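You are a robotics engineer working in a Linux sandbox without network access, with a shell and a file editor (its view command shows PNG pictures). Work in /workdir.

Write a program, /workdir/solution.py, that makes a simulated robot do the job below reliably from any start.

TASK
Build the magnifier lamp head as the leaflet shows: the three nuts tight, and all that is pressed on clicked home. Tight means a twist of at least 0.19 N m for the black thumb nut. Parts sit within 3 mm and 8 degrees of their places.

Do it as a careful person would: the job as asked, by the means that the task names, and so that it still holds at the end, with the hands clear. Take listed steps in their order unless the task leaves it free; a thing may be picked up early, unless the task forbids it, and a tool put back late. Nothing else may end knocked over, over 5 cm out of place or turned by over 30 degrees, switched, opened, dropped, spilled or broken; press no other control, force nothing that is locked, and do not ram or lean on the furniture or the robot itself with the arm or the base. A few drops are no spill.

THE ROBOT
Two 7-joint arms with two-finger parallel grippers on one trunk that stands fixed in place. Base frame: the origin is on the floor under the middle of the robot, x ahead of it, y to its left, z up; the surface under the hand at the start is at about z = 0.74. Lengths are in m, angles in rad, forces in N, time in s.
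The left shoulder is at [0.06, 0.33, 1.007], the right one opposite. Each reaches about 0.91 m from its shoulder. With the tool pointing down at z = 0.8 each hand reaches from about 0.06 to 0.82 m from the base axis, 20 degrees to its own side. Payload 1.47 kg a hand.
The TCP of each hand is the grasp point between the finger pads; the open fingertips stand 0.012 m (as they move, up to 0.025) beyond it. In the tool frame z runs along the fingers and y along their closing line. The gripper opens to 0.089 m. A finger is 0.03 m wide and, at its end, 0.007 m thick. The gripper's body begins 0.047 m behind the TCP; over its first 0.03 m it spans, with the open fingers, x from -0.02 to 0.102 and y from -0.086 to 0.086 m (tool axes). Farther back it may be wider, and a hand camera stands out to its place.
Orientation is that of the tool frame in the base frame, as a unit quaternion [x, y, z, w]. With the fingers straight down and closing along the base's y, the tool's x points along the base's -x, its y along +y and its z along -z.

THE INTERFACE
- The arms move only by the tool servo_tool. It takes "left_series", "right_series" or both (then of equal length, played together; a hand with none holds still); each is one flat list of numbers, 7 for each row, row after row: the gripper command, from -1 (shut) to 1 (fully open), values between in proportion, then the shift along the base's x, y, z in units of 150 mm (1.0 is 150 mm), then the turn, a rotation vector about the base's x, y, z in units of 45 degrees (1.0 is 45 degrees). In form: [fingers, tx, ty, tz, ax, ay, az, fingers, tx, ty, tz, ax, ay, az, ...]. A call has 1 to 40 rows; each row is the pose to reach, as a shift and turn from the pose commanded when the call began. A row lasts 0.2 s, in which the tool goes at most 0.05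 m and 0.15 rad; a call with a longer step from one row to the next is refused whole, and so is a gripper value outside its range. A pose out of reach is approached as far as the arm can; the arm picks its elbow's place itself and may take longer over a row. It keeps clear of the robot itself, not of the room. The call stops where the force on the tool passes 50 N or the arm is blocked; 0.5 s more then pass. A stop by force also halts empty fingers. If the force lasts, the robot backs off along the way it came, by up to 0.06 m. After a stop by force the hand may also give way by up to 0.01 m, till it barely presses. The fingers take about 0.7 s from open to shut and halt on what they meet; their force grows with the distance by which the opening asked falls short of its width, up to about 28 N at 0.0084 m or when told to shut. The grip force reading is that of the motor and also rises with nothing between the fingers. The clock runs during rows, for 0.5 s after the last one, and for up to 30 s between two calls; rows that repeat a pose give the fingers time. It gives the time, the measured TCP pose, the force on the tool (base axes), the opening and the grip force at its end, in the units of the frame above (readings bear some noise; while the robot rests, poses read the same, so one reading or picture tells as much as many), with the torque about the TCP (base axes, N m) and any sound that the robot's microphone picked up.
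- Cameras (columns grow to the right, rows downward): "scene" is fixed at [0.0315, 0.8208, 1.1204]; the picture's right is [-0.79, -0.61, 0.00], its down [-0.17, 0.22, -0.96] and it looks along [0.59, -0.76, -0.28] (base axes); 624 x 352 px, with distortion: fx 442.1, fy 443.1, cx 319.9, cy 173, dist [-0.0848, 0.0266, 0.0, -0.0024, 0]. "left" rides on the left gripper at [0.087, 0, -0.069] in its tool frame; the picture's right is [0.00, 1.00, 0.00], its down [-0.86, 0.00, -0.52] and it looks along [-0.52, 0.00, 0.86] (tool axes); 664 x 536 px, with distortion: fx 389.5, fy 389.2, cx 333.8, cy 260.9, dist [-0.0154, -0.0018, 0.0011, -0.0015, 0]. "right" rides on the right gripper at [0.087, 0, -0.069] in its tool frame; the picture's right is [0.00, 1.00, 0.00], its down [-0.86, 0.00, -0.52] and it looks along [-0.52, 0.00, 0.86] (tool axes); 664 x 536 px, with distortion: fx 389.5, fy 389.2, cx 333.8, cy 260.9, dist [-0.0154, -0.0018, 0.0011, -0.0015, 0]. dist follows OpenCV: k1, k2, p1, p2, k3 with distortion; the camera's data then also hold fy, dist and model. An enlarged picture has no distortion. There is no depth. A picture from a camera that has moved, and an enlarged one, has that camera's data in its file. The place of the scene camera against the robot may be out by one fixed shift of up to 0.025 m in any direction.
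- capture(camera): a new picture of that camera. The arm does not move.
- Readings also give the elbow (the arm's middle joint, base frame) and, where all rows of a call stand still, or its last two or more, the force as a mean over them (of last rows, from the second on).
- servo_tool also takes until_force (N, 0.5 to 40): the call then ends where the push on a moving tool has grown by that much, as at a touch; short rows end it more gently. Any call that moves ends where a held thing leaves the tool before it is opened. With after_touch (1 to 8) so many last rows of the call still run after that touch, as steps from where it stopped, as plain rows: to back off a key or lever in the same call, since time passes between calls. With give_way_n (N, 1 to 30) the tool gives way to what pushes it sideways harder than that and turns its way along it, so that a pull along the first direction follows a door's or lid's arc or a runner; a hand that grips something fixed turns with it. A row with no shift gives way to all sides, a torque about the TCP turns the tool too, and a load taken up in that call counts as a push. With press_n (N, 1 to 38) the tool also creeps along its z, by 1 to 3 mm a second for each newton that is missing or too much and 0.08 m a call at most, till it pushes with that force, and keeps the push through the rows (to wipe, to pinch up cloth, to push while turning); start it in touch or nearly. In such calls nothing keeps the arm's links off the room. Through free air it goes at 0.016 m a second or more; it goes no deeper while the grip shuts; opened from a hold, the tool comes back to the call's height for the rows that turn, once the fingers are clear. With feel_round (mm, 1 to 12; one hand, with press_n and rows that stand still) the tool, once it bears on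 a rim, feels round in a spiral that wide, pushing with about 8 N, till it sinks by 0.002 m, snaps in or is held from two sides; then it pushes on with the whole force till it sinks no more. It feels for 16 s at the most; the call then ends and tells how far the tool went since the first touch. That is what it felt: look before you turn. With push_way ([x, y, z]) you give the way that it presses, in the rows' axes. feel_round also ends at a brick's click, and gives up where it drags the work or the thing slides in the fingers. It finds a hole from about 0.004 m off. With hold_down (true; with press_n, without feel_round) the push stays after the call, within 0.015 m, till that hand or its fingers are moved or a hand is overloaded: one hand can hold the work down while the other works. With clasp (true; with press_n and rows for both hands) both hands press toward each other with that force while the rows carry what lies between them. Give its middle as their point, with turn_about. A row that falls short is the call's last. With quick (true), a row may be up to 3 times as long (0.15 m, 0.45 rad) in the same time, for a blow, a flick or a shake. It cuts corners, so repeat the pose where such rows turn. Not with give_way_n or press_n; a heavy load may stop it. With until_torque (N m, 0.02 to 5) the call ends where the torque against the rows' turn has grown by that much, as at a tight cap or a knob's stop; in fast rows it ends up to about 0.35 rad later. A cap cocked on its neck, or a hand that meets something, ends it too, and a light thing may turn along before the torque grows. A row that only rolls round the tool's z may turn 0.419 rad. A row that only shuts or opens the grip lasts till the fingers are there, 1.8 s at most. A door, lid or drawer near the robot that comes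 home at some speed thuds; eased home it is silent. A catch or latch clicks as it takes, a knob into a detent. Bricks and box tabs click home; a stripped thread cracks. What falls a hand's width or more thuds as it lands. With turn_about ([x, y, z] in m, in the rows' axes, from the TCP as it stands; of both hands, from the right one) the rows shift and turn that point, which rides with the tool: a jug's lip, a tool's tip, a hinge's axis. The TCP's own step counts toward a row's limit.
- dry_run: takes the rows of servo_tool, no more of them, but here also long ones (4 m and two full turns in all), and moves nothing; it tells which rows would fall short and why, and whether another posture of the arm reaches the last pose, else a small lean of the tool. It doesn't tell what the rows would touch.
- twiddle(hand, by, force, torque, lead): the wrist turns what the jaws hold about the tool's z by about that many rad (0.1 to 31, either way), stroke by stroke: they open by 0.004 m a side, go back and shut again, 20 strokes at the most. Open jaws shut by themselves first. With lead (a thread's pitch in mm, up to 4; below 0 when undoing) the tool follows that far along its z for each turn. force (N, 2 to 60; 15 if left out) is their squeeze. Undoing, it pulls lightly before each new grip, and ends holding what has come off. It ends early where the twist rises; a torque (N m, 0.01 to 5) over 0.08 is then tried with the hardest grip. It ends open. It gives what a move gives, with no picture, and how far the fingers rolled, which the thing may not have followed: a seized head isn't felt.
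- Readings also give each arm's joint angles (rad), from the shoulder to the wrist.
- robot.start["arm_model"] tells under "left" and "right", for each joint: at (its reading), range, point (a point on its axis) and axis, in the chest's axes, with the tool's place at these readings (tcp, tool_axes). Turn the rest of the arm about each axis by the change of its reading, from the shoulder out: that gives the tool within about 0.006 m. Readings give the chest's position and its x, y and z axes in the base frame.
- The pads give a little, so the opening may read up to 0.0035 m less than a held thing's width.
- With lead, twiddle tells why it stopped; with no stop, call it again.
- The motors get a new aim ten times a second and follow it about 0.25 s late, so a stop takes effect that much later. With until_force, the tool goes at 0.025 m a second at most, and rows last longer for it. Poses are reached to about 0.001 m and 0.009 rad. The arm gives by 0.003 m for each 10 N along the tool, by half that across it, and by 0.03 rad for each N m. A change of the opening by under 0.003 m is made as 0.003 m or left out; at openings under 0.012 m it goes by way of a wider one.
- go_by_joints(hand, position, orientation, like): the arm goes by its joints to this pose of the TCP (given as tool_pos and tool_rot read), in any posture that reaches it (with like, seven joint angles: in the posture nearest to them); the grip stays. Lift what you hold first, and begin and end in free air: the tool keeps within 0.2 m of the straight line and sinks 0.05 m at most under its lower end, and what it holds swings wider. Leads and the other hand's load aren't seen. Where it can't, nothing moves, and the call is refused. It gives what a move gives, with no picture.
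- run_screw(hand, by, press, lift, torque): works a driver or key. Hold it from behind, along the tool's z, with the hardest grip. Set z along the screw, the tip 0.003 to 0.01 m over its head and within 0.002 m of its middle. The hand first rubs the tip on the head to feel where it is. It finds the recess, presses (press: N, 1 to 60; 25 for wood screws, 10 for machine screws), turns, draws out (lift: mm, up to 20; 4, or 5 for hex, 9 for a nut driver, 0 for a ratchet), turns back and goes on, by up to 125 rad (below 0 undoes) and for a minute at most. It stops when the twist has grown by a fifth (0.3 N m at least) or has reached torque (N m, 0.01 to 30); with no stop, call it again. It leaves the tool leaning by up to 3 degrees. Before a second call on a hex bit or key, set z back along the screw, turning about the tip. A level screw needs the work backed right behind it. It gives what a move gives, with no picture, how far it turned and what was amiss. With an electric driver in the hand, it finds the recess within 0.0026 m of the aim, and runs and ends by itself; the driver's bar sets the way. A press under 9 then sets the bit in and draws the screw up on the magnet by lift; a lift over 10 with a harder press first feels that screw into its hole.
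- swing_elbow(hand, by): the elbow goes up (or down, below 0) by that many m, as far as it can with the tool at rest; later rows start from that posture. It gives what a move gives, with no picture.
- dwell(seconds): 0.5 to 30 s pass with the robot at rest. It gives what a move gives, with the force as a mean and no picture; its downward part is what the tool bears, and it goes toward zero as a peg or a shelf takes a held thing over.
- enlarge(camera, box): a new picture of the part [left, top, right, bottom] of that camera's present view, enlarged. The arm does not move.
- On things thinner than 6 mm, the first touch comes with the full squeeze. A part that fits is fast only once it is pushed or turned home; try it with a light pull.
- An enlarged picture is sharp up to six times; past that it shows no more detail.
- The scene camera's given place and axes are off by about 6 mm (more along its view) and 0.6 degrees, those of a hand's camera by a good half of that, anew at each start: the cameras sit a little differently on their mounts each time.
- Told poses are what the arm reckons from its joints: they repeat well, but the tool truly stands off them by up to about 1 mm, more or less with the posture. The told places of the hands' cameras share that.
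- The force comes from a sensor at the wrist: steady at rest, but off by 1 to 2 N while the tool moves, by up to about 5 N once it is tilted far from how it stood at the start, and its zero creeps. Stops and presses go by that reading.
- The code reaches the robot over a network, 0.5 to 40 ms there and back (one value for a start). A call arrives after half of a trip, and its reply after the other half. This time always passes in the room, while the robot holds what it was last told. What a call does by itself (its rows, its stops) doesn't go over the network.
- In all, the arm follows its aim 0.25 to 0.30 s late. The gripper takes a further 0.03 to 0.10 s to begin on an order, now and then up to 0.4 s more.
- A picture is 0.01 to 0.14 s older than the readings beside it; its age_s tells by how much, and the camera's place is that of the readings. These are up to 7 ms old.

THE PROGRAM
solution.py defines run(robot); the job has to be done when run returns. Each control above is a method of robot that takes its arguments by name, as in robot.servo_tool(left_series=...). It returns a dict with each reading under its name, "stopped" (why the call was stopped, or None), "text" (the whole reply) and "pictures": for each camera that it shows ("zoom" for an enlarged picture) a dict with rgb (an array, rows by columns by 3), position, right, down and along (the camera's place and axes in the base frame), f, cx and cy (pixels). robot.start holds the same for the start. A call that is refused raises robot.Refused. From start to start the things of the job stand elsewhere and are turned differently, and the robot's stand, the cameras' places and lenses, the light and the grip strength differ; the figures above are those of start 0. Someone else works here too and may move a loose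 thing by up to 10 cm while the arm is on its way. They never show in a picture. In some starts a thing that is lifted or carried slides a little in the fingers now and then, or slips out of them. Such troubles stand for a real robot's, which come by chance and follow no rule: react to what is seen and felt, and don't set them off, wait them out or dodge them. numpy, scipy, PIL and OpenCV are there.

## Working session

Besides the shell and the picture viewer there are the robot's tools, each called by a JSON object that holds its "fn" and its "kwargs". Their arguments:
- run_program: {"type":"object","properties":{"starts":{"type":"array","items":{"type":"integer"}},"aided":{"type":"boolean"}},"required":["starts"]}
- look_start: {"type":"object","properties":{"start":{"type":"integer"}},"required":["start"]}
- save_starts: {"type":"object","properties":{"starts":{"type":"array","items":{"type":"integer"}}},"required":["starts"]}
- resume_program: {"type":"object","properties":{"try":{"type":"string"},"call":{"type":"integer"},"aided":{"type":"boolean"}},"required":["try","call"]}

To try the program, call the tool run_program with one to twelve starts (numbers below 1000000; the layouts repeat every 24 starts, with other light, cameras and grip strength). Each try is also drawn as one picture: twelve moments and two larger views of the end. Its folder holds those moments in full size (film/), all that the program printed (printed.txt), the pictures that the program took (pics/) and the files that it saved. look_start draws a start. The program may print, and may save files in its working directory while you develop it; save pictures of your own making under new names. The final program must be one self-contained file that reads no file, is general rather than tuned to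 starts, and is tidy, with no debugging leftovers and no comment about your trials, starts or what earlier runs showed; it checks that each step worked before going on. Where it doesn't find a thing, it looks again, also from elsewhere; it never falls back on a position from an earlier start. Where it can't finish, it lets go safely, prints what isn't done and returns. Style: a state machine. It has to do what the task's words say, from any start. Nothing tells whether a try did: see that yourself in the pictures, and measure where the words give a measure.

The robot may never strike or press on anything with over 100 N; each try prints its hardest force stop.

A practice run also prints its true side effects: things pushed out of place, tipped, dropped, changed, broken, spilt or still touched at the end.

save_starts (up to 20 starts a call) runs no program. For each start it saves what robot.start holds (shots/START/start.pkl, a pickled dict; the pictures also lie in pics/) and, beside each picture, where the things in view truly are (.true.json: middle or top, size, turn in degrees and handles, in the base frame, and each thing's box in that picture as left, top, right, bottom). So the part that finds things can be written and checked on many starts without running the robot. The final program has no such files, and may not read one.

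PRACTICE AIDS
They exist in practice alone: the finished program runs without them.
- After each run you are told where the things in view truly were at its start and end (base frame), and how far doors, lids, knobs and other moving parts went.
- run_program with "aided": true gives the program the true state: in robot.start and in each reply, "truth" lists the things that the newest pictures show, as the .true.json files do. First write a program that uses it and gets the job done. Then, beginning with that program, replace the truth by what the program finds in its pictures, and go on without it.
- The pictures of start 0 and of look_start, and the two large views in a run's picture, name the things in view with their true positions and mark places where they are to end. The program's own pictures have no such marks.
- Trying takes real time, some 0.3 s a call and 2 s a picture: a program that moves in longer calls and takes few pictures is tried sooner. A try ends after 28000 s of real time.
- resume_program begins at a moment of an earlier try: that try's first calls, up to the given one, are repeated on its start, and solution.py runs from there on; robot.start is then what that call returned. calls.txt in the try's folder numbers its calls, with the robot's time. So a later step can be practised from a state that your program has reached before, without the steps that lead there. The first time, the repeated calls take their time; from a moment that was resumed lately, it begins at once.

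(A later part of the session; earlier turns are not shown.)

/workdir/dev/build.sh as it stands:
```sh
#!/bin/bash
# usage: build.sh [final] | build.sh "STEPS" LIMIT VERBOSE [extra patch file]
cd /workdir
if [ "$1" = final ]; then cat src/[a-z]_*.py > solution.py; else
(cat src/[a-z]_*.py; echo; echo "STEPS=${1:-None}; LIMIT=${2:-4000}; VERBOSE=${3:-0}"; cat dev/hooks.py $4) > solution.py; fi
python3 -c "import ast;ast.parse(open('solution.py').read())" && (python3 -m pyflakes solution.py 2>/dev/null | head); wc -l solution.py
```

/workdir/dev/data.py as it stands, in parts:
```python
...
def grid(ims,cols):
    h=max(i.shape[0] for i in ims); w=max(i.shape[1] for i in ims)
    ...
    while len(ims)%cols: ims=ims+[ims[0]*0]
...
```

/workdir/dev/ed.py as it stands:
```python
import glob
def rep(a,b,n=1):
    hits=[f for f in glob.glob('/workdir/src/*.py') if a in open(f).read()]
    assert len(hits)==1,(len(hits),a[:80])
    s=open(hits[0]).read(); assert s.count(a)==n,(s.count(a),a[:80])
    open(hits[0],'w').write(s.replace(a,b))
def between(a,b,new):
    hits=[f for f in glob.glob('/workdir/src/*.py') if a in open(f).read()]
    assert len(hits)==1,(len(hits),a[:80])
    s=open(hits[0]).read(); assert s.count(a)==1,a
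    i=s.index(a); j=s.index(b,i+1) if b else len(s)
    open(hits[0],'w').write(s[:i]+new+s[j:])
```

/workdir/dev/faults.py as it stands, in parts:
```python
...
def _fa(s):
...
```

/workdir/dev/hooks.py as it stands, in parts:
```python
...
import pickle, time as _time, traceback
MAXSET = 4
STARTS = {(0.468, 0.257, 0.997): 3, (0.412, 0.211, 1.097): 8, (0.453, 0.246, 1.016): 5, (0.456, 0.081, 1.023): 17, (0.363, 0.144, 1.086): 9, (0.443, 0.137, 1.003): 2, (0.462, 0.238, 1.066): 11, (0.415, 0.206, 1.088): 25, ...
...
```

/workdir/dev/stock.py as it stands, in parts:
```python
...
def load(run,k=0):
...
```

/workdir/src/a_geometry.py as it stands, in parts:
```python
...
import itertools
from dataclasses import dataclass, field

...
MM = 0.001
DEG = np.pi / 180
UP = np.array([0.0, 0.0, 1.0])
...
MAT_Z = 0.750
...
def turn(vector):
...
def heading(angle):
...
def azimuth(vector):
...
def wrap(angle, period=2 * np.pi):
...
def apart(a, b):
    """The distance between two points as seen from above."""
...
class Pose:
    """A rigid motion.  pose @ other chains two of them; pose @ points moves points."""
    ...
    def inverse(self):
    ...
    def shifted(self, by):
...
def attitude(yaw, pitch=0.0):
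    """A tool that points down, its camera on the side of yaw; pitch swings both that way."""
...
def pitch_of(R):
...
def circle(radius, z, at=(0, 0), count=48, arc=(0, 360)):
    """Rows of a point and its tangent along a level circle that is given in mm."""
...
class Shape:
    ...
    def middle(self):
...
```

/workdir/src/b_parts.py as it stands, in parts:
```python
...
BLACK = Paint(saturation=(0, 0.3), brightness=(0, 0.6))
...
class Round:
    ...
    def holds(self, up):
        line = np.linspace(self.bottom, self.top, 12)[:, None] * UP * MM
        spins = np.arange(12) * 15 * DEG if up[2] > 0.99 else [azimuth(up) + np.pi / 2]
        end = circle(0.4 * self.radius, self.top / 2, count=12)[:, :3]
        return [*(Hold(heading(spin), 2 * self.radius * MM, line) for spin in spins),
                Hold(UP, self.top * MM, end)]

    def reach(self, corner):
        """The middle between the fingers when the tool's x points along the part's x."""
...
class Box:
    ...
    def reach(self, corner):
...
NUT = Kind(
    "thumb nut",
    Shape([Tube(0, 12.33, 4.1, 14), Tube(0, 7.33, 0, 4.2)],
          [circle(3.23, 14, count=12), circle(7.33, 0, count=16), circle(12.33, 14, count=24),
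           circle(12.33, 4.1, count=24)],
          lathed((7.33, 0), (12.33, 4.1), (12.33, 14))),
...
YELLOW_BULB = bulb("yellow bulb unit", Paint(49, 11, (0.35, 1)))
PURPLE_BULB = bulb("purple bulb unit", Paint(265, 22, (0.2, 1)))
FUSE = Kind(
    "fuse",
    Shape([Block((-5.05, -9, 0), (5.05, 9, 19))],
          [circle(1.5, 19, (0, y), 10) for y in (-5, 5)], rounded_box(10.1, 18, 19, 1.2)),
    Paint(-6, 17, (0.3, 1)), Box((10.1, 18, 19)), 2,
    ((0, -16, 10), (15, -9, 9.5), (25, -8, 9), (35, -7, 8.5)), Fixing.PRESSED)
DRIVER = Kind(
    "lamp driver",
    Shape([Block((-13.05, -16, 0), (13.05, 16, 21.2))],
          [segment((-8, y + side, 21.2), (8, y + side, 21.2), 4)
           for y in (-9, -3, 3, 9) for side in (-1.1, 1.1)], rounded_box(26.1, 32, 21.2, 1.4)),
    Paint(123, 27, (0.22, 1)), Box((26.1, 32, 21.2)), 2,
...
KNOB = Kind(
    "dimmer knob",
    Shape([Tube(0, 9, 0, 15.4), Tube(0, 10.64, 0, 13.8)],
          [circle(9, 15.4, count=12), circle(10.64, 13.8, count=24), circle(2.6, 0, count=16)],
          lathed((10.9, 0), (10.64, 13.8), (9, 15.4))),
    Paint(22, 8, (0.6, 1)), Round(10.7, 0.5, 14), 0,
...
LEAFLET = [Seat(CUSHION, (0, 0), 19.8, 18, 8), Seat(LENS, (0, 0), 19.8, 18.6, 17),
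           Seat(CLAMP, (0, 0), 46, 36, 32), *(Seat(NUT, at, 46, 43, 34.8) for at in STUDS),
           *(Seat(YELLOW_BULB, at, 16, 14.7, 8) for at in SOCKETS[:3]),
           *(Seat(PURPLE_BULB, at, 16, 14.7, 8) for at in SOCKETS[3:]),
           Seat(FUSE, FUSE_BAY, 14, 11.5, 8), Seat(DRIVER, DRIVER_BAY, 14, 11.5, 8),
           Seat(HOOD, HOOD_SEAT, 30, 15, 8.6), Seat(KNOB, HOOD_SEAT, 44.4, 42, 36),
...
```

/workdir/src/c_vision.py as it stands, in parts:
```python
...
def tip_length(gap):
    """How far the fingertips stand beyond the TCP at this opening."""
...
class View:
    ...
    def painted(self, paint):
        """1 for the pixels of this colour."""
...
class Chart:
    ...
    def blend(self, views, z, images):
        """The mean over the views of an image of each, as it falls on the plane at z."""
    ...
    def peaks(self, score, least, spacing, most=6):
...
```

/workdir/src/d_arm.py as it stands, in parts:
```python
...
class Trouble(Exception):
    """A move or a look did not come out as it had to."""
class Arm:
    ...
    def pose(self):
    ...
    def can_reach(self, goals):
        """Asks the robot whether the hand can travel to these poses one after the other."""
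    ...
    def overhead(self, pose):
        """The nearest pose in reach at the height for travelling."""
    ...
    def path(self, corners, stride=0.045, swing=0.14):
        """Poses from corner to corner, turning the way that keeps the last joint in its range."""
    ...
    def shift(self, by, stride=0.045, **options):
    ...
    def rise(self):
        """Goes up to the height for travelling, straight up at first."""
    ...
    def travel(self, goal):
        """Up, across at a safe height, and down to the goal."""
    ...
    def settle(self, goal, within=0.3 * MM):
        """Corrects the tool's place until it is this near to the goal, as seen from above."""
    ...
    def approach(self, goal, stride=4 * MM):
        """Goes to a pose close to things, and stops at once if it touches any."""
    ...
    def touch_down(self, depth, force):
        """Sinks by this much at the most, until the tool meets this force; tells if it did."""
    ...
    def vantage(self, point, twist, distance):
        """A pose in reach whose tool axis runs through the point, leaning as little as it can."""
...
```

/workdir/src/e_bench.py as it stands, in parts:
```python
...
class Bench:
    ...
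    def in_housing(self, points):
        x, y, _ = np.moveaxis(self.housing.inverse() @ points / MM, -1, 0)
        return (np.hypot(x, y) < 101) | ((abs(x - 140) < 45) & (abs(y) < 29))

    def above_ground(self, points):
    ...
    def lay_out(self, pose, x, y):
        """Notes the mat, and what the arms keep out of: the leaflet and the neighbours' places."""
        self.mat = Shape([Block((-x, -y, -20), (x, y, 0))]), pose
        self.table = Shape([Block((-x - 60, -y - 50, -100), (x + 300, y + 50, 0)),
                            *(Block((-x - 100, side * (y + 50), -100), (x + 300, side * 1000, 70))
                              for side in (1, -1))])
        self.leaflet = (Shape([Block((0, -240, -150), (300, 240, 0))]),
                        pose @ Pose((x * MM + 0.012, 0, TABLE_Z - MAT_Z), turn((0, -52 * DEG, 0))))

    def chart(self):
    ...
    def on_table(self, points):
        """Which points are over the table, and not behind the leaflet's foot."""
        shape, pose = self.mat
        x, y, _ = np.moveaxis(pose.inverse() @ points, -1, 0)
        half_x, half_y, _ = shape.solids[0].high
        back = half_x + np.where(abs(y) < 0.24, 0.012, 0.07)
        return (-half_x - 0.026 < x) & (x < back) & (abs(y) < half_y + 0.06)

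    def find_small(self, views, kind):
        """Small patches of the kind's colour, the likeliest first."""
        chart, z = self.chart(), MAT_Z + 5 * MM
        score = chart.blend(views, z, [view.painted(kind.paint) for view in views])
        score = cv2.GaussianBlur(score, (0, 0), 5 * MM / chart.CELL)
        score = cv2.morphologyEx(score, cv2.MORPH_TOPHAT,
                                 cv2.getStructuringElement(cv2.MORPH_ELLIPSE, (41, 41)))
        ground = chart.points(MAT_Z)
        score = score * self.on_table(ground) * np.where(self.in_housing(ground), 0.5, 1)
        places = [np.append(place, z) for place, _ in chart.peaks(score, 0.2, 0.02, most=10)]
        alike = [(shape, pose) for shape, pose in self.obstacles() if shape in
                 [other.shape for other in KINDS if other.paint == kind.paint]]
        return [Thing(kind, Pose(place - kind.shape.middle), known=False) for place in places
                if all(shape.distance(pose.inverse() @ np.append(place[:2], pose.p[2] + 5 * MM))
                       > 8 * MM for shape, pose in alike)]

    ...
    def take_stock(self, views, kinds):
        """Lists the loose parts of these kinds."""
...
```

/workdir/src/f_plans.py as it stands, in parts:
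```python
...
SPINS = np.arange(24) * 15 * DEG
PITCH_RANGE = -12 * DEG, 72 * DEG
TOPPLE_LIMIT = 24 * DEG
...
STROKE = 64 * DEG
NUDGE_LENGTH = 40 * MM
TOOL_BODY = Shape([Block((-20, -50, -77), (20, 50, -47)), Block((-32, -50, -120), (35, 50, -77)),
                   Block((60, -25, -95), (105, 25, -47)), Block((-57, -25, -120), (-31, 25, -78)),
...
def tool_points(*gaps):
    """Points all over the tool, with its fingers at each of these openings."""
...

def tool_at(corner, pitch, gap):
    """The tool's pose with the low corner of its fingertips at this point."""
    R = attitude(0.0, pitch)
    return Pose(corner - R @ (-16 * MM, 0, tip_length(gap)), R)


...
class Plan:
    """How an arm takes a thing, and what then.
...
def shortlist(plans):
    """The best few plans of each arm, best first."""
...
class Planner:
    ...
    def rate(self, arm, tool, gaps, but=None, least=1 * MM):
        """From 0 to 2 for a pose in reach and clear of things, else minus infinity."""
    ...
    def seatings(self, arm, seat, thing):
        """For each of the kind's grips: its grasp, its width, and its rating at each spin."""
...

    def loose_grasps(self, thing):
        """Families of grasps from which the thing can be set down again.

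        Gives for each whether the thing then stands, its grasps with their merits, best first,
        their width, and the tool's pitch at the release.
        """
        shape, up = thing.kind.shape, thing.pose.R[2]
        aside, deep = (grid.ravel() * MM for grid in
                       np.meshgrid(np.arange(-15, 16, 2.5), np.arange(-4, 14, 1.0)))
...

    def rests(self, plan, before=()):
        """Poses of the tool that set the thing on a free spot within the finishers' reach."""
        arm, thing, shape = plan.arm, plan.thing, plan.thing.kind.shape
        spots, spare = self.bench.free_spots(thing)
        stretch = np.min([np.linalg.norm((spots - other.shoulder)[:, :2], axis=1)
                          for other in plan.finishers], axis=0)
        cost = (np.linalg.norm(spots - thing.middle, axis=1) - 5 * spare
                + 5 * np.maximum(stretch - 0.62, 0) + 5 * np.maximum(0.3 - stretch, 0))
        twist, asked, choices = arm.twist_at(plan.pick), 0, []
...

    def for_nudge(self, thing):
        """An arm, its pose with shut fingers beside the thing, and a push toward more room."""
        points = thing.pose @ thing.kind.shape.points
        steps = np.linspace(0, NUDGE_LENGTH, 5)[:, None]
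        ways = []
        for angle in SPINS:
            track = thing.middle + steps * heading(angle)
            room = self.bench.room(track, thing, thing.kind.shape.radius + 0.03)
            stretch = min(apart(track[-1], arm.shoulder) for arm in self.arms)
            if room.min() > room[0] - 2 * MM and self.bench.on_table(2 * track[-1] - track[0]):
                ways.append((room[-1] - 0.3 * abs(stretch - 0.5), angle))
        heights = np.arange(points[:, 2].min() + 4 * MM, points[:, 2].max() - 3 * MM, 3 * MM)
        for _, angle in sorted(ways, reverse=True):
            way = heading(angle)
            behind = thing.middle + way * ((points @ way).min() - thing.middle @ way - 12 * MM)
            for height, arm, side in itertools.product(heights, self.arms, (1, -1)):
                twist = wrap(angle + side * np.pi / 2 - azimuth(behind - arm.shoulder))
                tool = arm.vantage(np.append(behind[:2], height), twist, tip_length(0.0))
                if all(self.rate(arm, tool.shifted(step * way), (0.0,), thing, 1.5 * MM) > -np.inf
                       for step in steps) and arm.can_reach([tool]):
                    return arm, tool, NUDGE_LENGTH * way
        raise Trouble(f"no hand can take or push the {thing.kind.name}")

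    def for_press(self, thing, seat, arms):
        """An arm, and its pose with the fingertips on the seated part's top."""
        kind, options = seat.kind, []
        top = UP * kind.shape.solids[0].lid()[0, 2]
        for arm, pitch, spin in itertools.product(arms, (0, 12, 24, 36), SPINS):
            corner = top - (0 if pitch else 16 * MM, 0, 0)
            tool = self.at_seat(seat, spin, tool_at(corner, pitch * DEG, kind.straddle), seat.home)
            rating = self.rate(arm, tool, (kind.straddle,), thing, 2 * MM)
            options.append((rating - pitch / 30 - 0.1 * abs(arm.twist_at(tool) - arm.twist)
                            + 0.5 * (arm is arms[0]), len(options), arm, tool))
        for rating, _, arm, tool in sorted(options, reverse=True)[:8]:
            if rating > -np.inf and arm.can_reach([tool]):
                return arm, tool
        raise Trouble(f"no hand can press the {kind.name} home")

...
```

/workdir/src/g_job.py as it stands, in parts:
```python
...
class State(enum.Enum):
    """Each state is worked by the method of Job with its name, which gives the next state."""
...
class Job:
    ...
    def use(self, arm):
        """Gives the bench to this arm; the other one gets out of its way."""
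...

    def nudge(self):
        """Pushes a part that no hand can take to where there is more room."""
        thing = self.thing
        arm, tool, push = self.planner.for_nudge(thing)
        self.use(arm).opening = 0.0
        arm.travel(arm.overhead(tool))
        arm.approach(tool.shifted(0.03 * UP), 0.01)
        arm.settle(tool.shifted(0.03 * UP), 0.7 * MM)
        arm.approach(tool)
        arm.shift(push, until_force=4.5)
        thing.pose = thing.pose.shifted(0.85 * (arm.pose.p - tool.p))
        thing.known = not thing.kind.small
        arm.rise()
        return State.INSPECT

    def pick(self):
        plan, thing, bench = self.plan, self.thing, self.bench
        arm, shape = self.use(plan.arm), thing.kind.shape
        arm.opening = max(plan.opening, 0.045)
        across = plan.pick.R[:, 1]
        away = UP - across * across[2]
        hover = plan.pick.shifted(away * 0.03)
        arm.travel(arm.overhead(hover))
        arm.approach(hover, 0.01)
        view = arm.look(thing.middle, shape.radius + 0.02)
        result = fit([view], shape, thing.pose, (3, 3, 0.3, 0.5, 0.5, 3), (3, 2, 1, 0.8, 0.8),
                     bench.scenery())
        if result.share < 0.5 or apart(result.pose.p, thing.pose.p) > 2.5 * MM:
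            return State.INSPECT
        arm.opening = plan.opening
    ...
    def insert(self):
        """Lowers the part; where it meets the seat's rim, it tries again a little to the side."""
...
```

```bash
cd /workdir; cat > /tmp/e.py <<'EOF'
import sys; sys.path.insert(0,'dev')
from ed import *
between('''    def loose_grasps(self, thing):''','''    def rests(self, plan''','''    def loose_grasps(self, thing, play):
        """Families of grasps from which the thing can be set down again.

        Gives for each whether the thing then stands, and its plans without an arm, best first.
        """
        shape, up = thing.kind.shape, thing.pose.R[2]
        aside, deep = (grid.ravel() * MM for grid in
                       np.meshgrid(np.arange(-17.5, 18, 2.5), np.arange(-4, 14, 1.0)))
        shifts = np.column_stack([aside, 0 * aside, deep])
        bands = 10 * np.round(aside / (7.5 * MM)) + np.round(deep / (6 * MM))
        holds = [hold for hold in thing.kind.body.holds(up) if abs(hold.axis @ up) < 0.4]
        for hold, sign, pitch in itertools.product(holds, (1, -1), PICK_PITCHES):
            y = sign * hold.axis
            down = np.cross(y, np.cross(y, up))
            z = turn(y * pitch) @ down / np.linalg.norm(down)
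            tip = UP * tip_length(hold.width)
            R = np.transpose([np.cross(y, z), y, z])
            base = Pose(hold.contacts.mean(axis=0) - R @ tip, R)
            inside = base.inverse() @ hold.contacts - tip - shifts[:, None]
            touching = (abs(inside[..., 0]) < 15 * MM) & (inside[..., 2] < -2 * MM)
            cover = touching.mean(axis=1)
            depth = -(inside[..., 2] * touching).sum(axis=1) / np.maximum(touching.sum(axis=1), 1)
            ends = thing.pose @ base @ (fingertips(hold.width, play) + shifts[:, None])
            room = np.where(cover > 0.15, self.bench.above_ground(ends).min(axis=1) - 0.8 * MM, 0)
            if thing.kind.small:
                near = self.bench.room(ends[room > 0].reshape(-1, 3), thing)
                room[room > 0] = np.minimum(room[room > 0], near.reshape(-1, ends.shape[1]).min(1))
            merits = (np.minimum(cover / 0.6, 1) + np.minimum(depth / (12 * MM), 0.5)
                      + np.minimum(room / (7 * MM), 0.3) - abs(aside) / 0.05 - abs(pitch) / 1.75)
            for quarters in (0, 1, -1) if abs(y[2]) < 0.5 else (None,):
                wanted = pitch if quarters is None else wrap(pitch_of(R) - quarters * np.pi / 2)
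                release = np.clip(wanted, *PITCH_RANGE)
                upward = attitude(0.0, release)[2]
                foot = (base.inverse() @ shape.points @ upward).min() - shifts @ upward
                lowest = (tool_points(hold.width) @ upward).min()
                usable = np.flatnonzero((room > 1 * MM) & (lowest - foot > 2 * MM))
                if abs(wanted - release) < TOPPLE_LIMIT and len(usable):
                    order = usable[np.argsort(-merits[usable])]
                    firsts = order[np.sort(np.unique(bands[order], return_index=True)[1])]
                    yield quarters == 0, [
                        Plan(None, thing, base @ Pose(shifts[i]), hold.width, hold.width + play,
                             merits[i] - 2 * abs(wanted - release), release_pitch=release)
                        for i in firsts]

    def feasible(self, arm, family):
        """Those plans of a family that the arm can carry out."""
        for plan in (replace(plan, arm=arm) for plan in family):
            least = 0.15 * (plan.opening - plan.width)
            plan.merit += self.rate(arm, plan.pick, (plan.width, plan.opening), plan.thing, least) / 2
            if plan.merit > -np.inf:
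                yield plan

    def to_rest(self, thing, seat):
        """The best plan that sets the thing down where and how it is easier to take."""
        finishers = [arm for arm in self.arms
                     if any(ratings for *_, ratings in self.seatings(arm, seat, thing))]
        if not finishers:
            raise Trouble(f"no hand can get to the seat of the {thing.kind.name}")
        finishers = [arm for arm in finishers if arm not in self.balked] or finishers
        for play in (10 * MM, 4.5 * MM):
            families = sorted(self.loose_grasps(thing, play), key=lambda pair: -pair[1][0].merit)
            for stands in (True, False):
                plans = []
                for (upright, family), arm in itertools.product(families, self.arms):
                    if upright == stands and len(plans) < 60:
                        plans += itertools.islice(self.feasible(arm, family), 2)
                for plan in shortlist(plans):
                    plan.finishers, pick = finishers, [plan.pick]
                    if plan.arm.can_reach(pick) and next(self.rests(plan, pick), None):
                        return plan
        return None

''')
rep('''def tool_at(corner''','''def fingertips(width, play):
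    """Points round the ends of the fingers while they close on this width."""
    return np.array([(x * MM, side * (gap / 2 + out * MM), tip_length(gap) - back * MM)
                     for side in (1, -1) for gap, out in ((width, 0), (width + play, 7))
                     for x in range(-16, 17, 8) for back in (0, 12)])


def tool_at(corner''')
rep('''PITCH_RANGE = ''','''PICK_PITCHES = np.array([-10, -5, 0, 5, 12, 22, 35, 48]) * DEG
PITCH_RANGE = ''')
rep('from dataclasses import dataclass','from dataclasses import dataclass, replace')
rep('x * MM + 0.012, 0','x * MM + 0.02, 0')
rep('np.where(abs(y) < 0.24, 0.012, 0.07)','np.where(abs(y) < 0.24, 0.02, 0.07)')
rep('''        spins = np.arange(12) * 15 * DEG if up[2] > 0.99 else [azimuth(up) + np.pi / 2]
''','''        spins = azimuth(up) + (np.arange(12) * 15 if abs(up[2]) > 0.99 else np.array([90, 70, 110])) * DEG
''')
rep('hover = plan.pick.shifted(away * 0.03)','hover = plan.pick.shifted(away * 0.04)')
EOF
python3 /tmp/e.py; grep -n "dataclass" src/a_geometry.py | head -3; python3 dev/awk.py; (V=1 python3 dev/awk.py 24 channel neck  > /tmp/o1 &  V=1 python3 dev/awk.py 24 back well outside front > /tmp/o2; wait); cat /tmp/o1 /tmp/o2
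```

```text
11:from dataclasses import dataclass, replace, field
yellow bulb unit [629.1  25.4 766.9] [ 0.8 -0.6  0. ] NONE 1.9s
yellow bulb unit [629.1  25.4 766.9] [ 0.8 -0.6  0. ] NONE 2.2s
fuse [835.2  91.4 749.9] [ 0.5 -0.   0.8] plan left merit 0.61 w 18 open 23 pitch 48 rel 72 0.2s
dimmer knob [825.2 208.5 750.4] [ 1.   0.1 -0. ] plan left merit 1.89 w 21 open 31 pitch 48 rel 48 0.3s
   purple bulb unit [71.4  8.8 17.4] [-0.6  0.8  0. ] NONE 2.5s
   dimmer knob [ 57.9 -57.9  18.9] [-0.3 -0.9  0. ] NONE 2.5s
   lamp driver [82.5 -5.5 21.4] [-1.  -0.2  0. ] NONE 2.1s
   fuse [21.8 58.1 13.4] [0.9 0.4 0. ] NONE 1.5s
   purple bulb unit [-65.5  18.7  17.3] [-0.9 -0.3  0. ] NONE 2.6s
   purple bulb unit [68.7 18.1 17.3] [ 0.7 -0.7  0. ] NONE 2.5s
   yellow bulb unit [84.  22.5 17.4] [-0.3  0.9  0. ] NONE 2.2s
   thumb nut [81.2 20.1 20.6] [ 0.8 -0.6  0. ] NONE 2.5s
   purple bulb unit [-19.9 -80.5  17.4] [0.1 1.  0. ] NONE 2.3s
channel {'NONE': 9, 'plan': 14, 'nudge': 1} 3.3s each
neck {'plan': 20, 'nudge': 4} 1.0s each
   fuse [218.1 -26.7  -0.1] [-0.  0. -1.] NONE 0.4s
   thumb nut [225.7 -14.8   2.7] [ 0.1 -1.   0. ] NONE 1.0s
   fuse [227.2 -89.9  -4.6] [ 1.  -0.3  0. ] NONE 0.2s
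   dimmer knob [228.5 -84.1  -1.9] [-0.  0. -1.] NONE 1.2s
   fuse [ 231.  -118.7   -0.1] [ 0.  0. -1.] NONE 0.5s
   fuse [221.2  51.8  -4.6] [ 1.  -0.3  0. ] NONE 0.2s
   yellow bulb unit [225.8  45.5  -0.7] [-0.8 -0.6  0. ] NONE 0.7s
   lamp driver [224.6  -0.4   3.4] [-1.  -0.3  0. ] NONE 0.7s
   fuse [226.   24.2  -4.6] [-0.3  1.   0. ] NONE 0.2s
   thumb nut [221.2 117.3  -2.6] [ 0.  0. -1.] NONE 0.9s
back {'NONE': 10, 'nudge': 2, 'plan': 12} 0.6s each
   lamp driver [ 8.3 17.7 32. ] [0. 0. 1.] NONE 3.2s
well {'plan': 23, 'NONE': 1} 2.7s each
   dimmer knob [105.2 -44.7  10.9] [ 0.3 -0.9  0. ] NONE 1.8s
outside {'plan': 23, 'NONE': 1} 1.2s each
front {'plan': 24} 0.6s each
```

```bash
cd /workdir; cat > /tmp/e.py <<'EOF'
import sys; sys.path.insert(0,'dev')
from ed import *
between('''    def for_nudge(self, thing):''','''    def for_press(self''','''    def for_nudge(self, thing):
        """An arm, its pose with shut fingertips on the thing, and a drag toward more room."""
        bench, shape = self.bench, thing.kind.shape
        points = thing.pose @ shape.points
        halo = np.concatenate([circle(shape.radius / MM + out, z, count=16)[:, :3]
                               for out in (0, 6, 12) for z in (-3, 8)]) + thing.middle
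        drags = []
        for angle in SPINS:
            for drag in np.arange(5, 45, 5)[:, None] * MM * heading(angle):
                moved = points + drag
                if (min(bench.room(moved, thing).min(), bench.above_ground(moved).min()) < -2 * MM
                        or not bench.on_table(thing.middle + 1.5 * drag)):
                    break
                stretch = min(apart(thing.middle + drag, arm.shoulder) for arm in self.arms)
                drags.append((np.mean(bench.room(halo + drag, thing) > 0) + np.linalg.norm(drag)
                              - 2 * abs(stretch - 0.5), len(drags), drag))
        top = points[points[:, 2] > points[:, 2].max() - 1 * MM].mean(axis=0)
        for _, _, drag in sorted(drags, reverse=True)[:20]:
            options = []
            for arm, twist, aside in itertools.product(self.arms, SPINS[::2], (0, 11 * MM)):
                tool = arm.vantage(top, twist, tip_length(0.0)) @ Pose((aside, 0, 0))
                options.append((min(self.rate(arm, tool.shifted(part * drag), (0.0,), thing)
                                    for part in (0, 0.5, 1)) - 20 * aside, len(options), arm, tool))
            rating, _, arm, tool = max(options)
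            if rating > -np.inf and arm.can_reach([tool]):
                return arm, tool, drag
        raise Trouble(f"no hand can take or move the {thing.kind.name}")

''')
rep('''NUDGE_LENGTH = 40 * MM
''','')
between('''    def nudge(self):''','''    def pick(self):''','''    def nudge(self):
        """Drags a part that no hand can take by its top, to where there is more room."""
        thing = self.thing
        arm, tool, drag = self.planner.for_nudge(thing)
        self.use(arm).opening = 0.0
        arm.travel(arm.overhead(tool))
        arm.approach(tool.shifted(12 * MM * UP), 0.01)
        arm.settle(tool.shifted(12 * MM * UP), 0.7 * MM)
        if arm.touch_down(16 * MM, 2):
            arm.shift(drag, 2 * MM, press_n=3, push_way=(-UP).tolist())
            thing.pose, thing.known = thing.pose.shifted(0.7 * drag), not thing.kind.small
        arm.rise()
        return State.INSPECT

''')
EOF
python3 /tmp/e.py; python3 dev/awk.py; (V=1 python3 dev/awk.py 24 channel neck  > /tmp/o1 &  V=1 python3 dev/awk.py 24 back well outside > /tmp/o2; wait); cat /tmp/o1 /tmp/o2
```

```text
yellow bulb unit [629.1  25.4 766.9] [ 0.8 -0.6  0. ] nudge right [623.4  34.9 799.9] tilt 0 by [-20.   34.6   0. ] 2.6s
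yellow bulb unit [629.1  25.4 766.9] [ 0.8 -0.6  0. ] nudge left [638.5  31.3 799.9] tilt 0 by [-40.   0.   0.] 3.4s
fuse [835.2  91.4 749.9] [ 0.5 -0.   0.8] plan left merit 0.61 w 18 open 23 pitch 48 rel 72 0.2s
dimmer knob [825.2 208.5 750.4] [ 1.   0.1 -0. ] plan left merit 1.89 w 21 open 31 pitch 48 rel 48 0.3s
   purple bulb unit [71.4  8.8 17.4] [-0.6  0.8  0. ] NONE 14.4s
   purple bulb unit [68.7 18.1 17.3] [ 0.7 -0.7  0. ] NONE 14.1s
   yellow bulb unit [84.  22.5 17.4] [-0.3  0.9  0. ] NONE 12.7s
   purple bulb unit [-19.9 -80.5  17.4] [0.1 1.  0. ] NONE 13.3s
channel {'NONE': 4, 'plan': 14, 'nudge': 6} 5.7s each
neck {'plan': 20, 'nudge': 4} 1.1s each
   fuse [227.2 -89.9  -4.6] [ 1.  -0.3  0. ] NONE 0.1s
   dimmer knob [228.5 -84.1  -1.9] [-0.  0. -1.] NONE 1.0s
   fuse [ 231.  -118.7   -0.1] [ 0.  0. -1.] NONE 0.2s
   lamp driver [224.6  -0.4   3.4] [-1.  -0.3  0. ] NONE 0.5s
   thumb nut [221.2 117.3  -2.6] [ 0.  0. -1.] NONE 0.8s
back {'nudge': 7, 'plan': 12, 'NONE': 5} 0.6s each
well {'plan': 23, 'nudge': 1} 2.9s each
outside {'plan': 23, 'nudge': 1} 1.3s each
```

```bash
cd /workdir; cat > /tmp/e.py <<'EOF'
import sys; sys.path.insert(0,'dev')
from ed import *
between('''    def for_nudge(self, thing):''','''    def for_press(self''','''    def drags(self, thing):
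        """Short ways along which the thing can slide, first those toward room and easy reach."""
        bench, shape, options = self.bench, thing.kind.shape, []
        halo = np.concatenate([circle(shape.radius / MM + out, z, count=16)[:, :3]
                               for out in (0, 6, 12) for z in (-3, 8)]) + thing.middle

        def leeway(drag):
            points = thing.pose @ shape.points + drag
            return min(bench.room(points, thing).min(), bench.above_ground(points).min(), 0)

        least = leeway(0) - 2 * MM
        for angle in SPINS:
            for drag in np.arange(5, 45, 5)[:, None] * MM * heading(angle):
                if leeway(drag) < least:
                    break
                stretch = min(apart(thing.middle + drag, arm.shoulder) for arm in self.arms)
                options.append((np.mean(bench.room(halo + drag, thing) > 0) + np.linalg.norm(drag)
                                - 2 * abs(stretch - 0.5), len(options), drag))
        return [drag for *_, drag in sorted(options, reverse=True)
                if apart(thing.middle + drag, bench.mat[1].p) < apart(thing.middle, bench.mat[1].p)
                or bench.above_ground((thing.middle + 2 * drag) * (1, 1, 0) + UP * MAT_Z) < 1 * MM]

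    def for_nudge(self, thing):
        """An arm, its pose with shut fingertips on the thing's top, and a way to drag it."""
        points = thing.pose @ thing.kind.shape.points
        top = points[points[:, 2] > points[:, 2].max() - 1 * MM].mean(axis=0)
        options = []
        for arm, twist, x, y in itertools.product(self.arms, SPINS, (0, 8, 15), (0, -6, 6)):
            tool = arm.vantage(top, twist, tip_length(0.0)) @ Pose((x * MM, y * MM, 0))
            rating = self.rate(arm, tool, (0.0,), thing) - x / 20 - abs(y) / 10
            options += [(rating, len(options), arm, tool)] * (rating > -np.inf)
        for drag, (*_, arm, tool) in itertools.product(self.drags(thing)[:40],
                                                       sorted(options, reverse=True)[:20]):
            if all(self.rate(arm, tool.shifted(part * drag), (0.0,), thing) > -np.inf
                   for part in (1, 0.5)) and arm.can_reach([tool]):
                return arm, tool, drag
        raise Trouble(f"no hand can take or move the {thing.kind.name}")

''')
rep('''        return [drag for *_, drag in sorted(options, reverse=True)
                if apart(thing.middle + drag, bench.mat[1].p) < apart(thing.middle, bench.mat[1].p)
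                or bench.above_ground((thing.middle + 2 * drag) * (1, 1, 0) + UP * MAT_Z) < 1 * MM]
''','''        return [drag for *_, drag in sorted(options, reverse=True)]
''')
rep('''                if leeway(drag) < least:
''','''                if leeway(drag) < least or not bench.on_table(thing.middle + drag - (0.01, 0, 0)):
''')
rep('''            options += [(rating, len(options), arm, tool)] * (rating > -np.inf)
''','''            if rating > -np.inf:
                options.append((rating, len(options), arm, tool))
''')
EOF
python3 /tmp/e.py; python3 dev/awk.py; (V=1 python3 dev/awk.py 24 channel  > /tmp/o1 &  V=1 python3 dev/awk.py 24 back neck > /tmp/o2; wait); cat /tmp/o1 /tmp/o2
```

```text
yellow bulb unit [629.1  25.4 766.9] [ 0.8 -0.6  0. ] nudge left [629.2  25.5 799.9] tilt 0 by [-20.   34.6   0. ] 3.4s
yellow bulb unit [629.1  25.4 766.9] [ 0.8 -0.6  0. ] nudge right [627.4  31.3 799.9] tilt 0 by [-40.   0.   0.] 3.9s
fuse [835.2  91.4 749.9] [ 0.5 -0.   0.8] plan left merit 0.61 w 18 open 23 pitch 48 rel 72 0.2s
dimmer knob [825.2 208.5 750.4] [ 1.   0.1 -0. ] plan left merit 1.89 w 21 open 31 pitch 48 rel 48 0.3s
   purple bulb unit [71.4  8.8 17.4] [-0.6  0.8  0. ] NONE 4.3s
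   yellow bulb unit [84.  22.5 17.4] [-0.3  0.9  0. ] NONE 4.0s
   purple bulb unit [-19.9 -80.5  17.4] [0.1 1.  0. ] NONE 4.0s
channel {'NONE': 3, 'plan': 14, 'nudge': 7} 3.9s each
back {'nudge': 12, 'plan': 12} 0.9s each
neck {'plan': 20, 'nudge': 4} 1.2s each
```

```bash
cd /workdir; cat > /tmp/t.py <<'EOF'
import sys; sys.argv=sys.argv[:1]
__name__='x'
exec(open('/workdir/dev/stock.py').read())
def show(run,k,seated,kinds):
    V,b,vs,n,l=load(run,k); b.seated={LEAFLET[i]:LEAFLET[i].pose() for i in seated}
    b.take_stock(vs,kinds); T=[t for t in (vs[-1].d['truth'] or [])]
    print(run,k,' '.join(f"{th.kind.name[:4]}({th.middle[0]*1e3:.0f},{th.middle[1]*1e3:.0f}){'*' if b.in_housing(th.middle) else ''}" for th in b.things))
S=[NUT,YELLOW_BULB,PURPLE_BULB,FUSE,DRIVER,KNOB]
for k,s in ((1,[]),(2,[6]),(3,[6]),(4,[6,7]),(5,[6,7])): show('037_start7',k,s,[YELLOW_BULB,PURPLE_BULB])
for k in (1,2): show('037_start12',k,[0,1,2],[NUT])
show('034_start8',1,[],[FUSE]); show('034_start10',1,[14],[KNOB])
for r in ('037_start1','037_start2','037_start6'): show(r,0,[],S)
EOF
python3 /tmp/t.py; cat > /tmp/e.py <<'EOF'
import sys; sys.path.insert(0,'dev')
from ed import *
rep("(np.hypot(x, y) < 101) | ((abs(x - 140) < 45) & (abs(y) < 29))","(np.hypot(x, y) < 105) | ((abs(x - 140) < 45) & (abs(y) < 31))")
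between('''        chart, z = self.chart(), MAT_Z + 5 * MM
''','''        alike = [''','''        chart = self.chart()
        inside = self.in_housing(chart.points(MAT_Z))
        z = MAT_Z + np.where(inside, 19, 5) * MM
        score = chart.blend(views, z, [view.painted(kind.paint) for view in views])
        score = cv2.GaussianBlur(score, (0, 0), 5 * MM / chart.CELL)
        score = cv2.morphologyEx(score, cv2.MORPH_TOPHAT,
                                 cv2.getStructuringElement(cv2.MORPH_ELLIPSE, (41, 41)))
        score = score * self.on_table(chart.points(MAT_Z))
        score[inside] *= 0.5 if kind.paint is BLACK else 0.9
        places = [np.append(place, z[index]) for place, index in chart.peaks(score, 0.2, 0.02, 10)]
''')
EOF
python3 /tmp/e.py; echo; python3 /tmp/t.py
```

```text
037_start7 1 yell(506,411) yell(648,239) yell(633,11) purp(467,305) purp(558,338) purp(558,524)
037_start7 2 yell(506,411) yell(633,11) purp(467,305) purp(558,338) purp(558,524)
037_start7 3 yell(506,411) yell(630,9) yell(687,167) purp(467,305) purp(560,339) purp(558,524)
037_start7 4 yell(524,168) yell(633,11) purp(467,305) purp(558,338) purp(558,524)
037_start7 5 yell(630,9) yell(687,167) yell(524,168) purp(467,305) purp(560,339) purp(558,524)
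037_start12 1 thum(371,-190) thum(437,-342) thum(420,15) thum(587,17) thum(549,51) thum(417,-94) thum(498,-145) thum(591,-102) thum(558,-139) thum(458,-136)
037_start12 2 thum(437,-339) thum(419,-97) thum(593,9) thum(420,15) thum(500,-144) thum(720,416) thum(552,50) thum(774,402) thum(512,62)
034_start8 1 fuse(766,96)
034_start10 1 dimm(781,11)
037_start1 0 thum(478,36) thum(540,-94) thum(631,-190) thum(828,-273) thum(771,-240) thum(786,-318) thum(751,-261) thum(757,-303) thum(748,-282) thum(603,-46) yell(489,293) yell(523,345) yell(565,212) purp(474,342) purp(495,423) purp(565,260) fuse(549,-252) lamp(636,-90) dimm(771,-22)
037_start2 0 thum(501,-187) thum(531,-147) thum(472,-247) thum(720,-304) thum(781,-297) thum(744,-315) thum(787,-262) thum(733,-234) thum(762,-234) thum(706,-265) yell(469,434) yell(498,470) yell(567,194) purp(519,389) purp(537,465) purp(466,87) fuse(498,-303) lamp(831,-267) dimm(771,-21)
037_start6 0 thum(539,-358) thum(476,-172) thum(602,-196) thum(770,-357) thum(749,-364) thum(760,-283) thum(721,-355) thum(719,-291) thum(785,-337) thum(778,-295) yell(499,249) yell(470,393) yell(539,147) purp(467,351) purp(475,-123) purp(557,399) fuse(568,-252) lamp(475,96) dimm(770,-70)

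037_start7 1 yell(630,26)* yell(506,411) yell(648,239) purp(467,305) purp(558,338) purp(558,524)
037_start7 2 yell(630,26)* yell(506,411) purp(467,305) purp(558,338) purp(558,524)
037_start7 3 yell(629,26)* yell(506,411) purp(467,305) purp(560,339) purp(558,524)
037_start7 4 yell(630,26)* purp(467,305) purp(558,338) purp(558,524)
037_start7 5 yell(630,26)* purp(467,305) purp(560,339) purp(558,524)
037_start12 1 thum(371,-190) thum(437,-342) thum(558,-136) thum(546,54) thum(594,-96) thum(495,-147) thum(425,-87)* thum(524,-145) thum(395,360) thum(428,-1)*
037_start12 2 thum(437,-339) thum(720,416) thum(438,-124) thum(543,32)* thum(774,402) thum(423,-85)* thum(561,-130) thum(483,-57)* thum(431,2)* thum(509,-147)
034_start8 1 fuse(766,96)
034_start10 1 dimm(781,11)
037_start1 0 thum(478,36) thum(540,-94) thum(631,-190) thum(828,-273) thum(771,-240) thum(786,-318) thum(751,-261) thum(757,-303) thum(748,-282) thum(531,-19) yell(489,293) yell(523,345) yell(565,212) purp(474,342) purp(495,423) purp(565,260) fuse(549,-252) lamp(636,-90) dimm(771,-22)
037_start2 0 thum(501,-187) thum(531,-147) thum(472,-247) thum(720,-304) thum(781,-297) thum(744,-315) thum(787,-262) thum(733,-234) thum(762,-234) thum(706,-265) yell(469,434) yell(498,470) yell(567,194) purp(519,389) purp(537,465) purp(466,87) fuse(498,-303) lamp(831,-267) dimm(771,-21)
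037_start6 0 thum(539,-358) thum(476,-172) thum(602,-196) thum(770,-357) thum(749,-364) thum(760,-283) thum(721,-355) thum(719,-291) thum(785,-337) thum(778,-295) yell(499,249) yell(470,393) yell(539,147) purp(467,351) purp(475,-123) purp(557,399) fuse(568,-252) lamp(475,96) dimm(770,-70)
```

```bash
cd /workdir; cat > /tmp/e.py <<'EOF'
import sys; sys.path.insert(0,'dev')
from ed import *
rep("chart.peaks(score, 0.2, 0.02, 10)","chart.peaks(score, 0.2, 0.02, 16)")
EOF
python3 /tmp/e.py; (echo 'FAULTS = {7: {6: [(70, 30)], 9: [(-60, 20)]}, 8: {12: [(150, 0)], 13: [(80, 0)]}, 10: {15: [(153, 0), (60, -60)]}}'; cat dev/faults.py) > /tmp/f2.py;  dev/build.sh "{7:[6,7,8,9,10,11],8:[12,13],10:[14,15]}" 4500 0 /tmp/f2.py; sed -i 's/^MAXSET = 4/MAXSET = 5/' solution.py dev/hooks.py
```

```text
2612 solution.py
```

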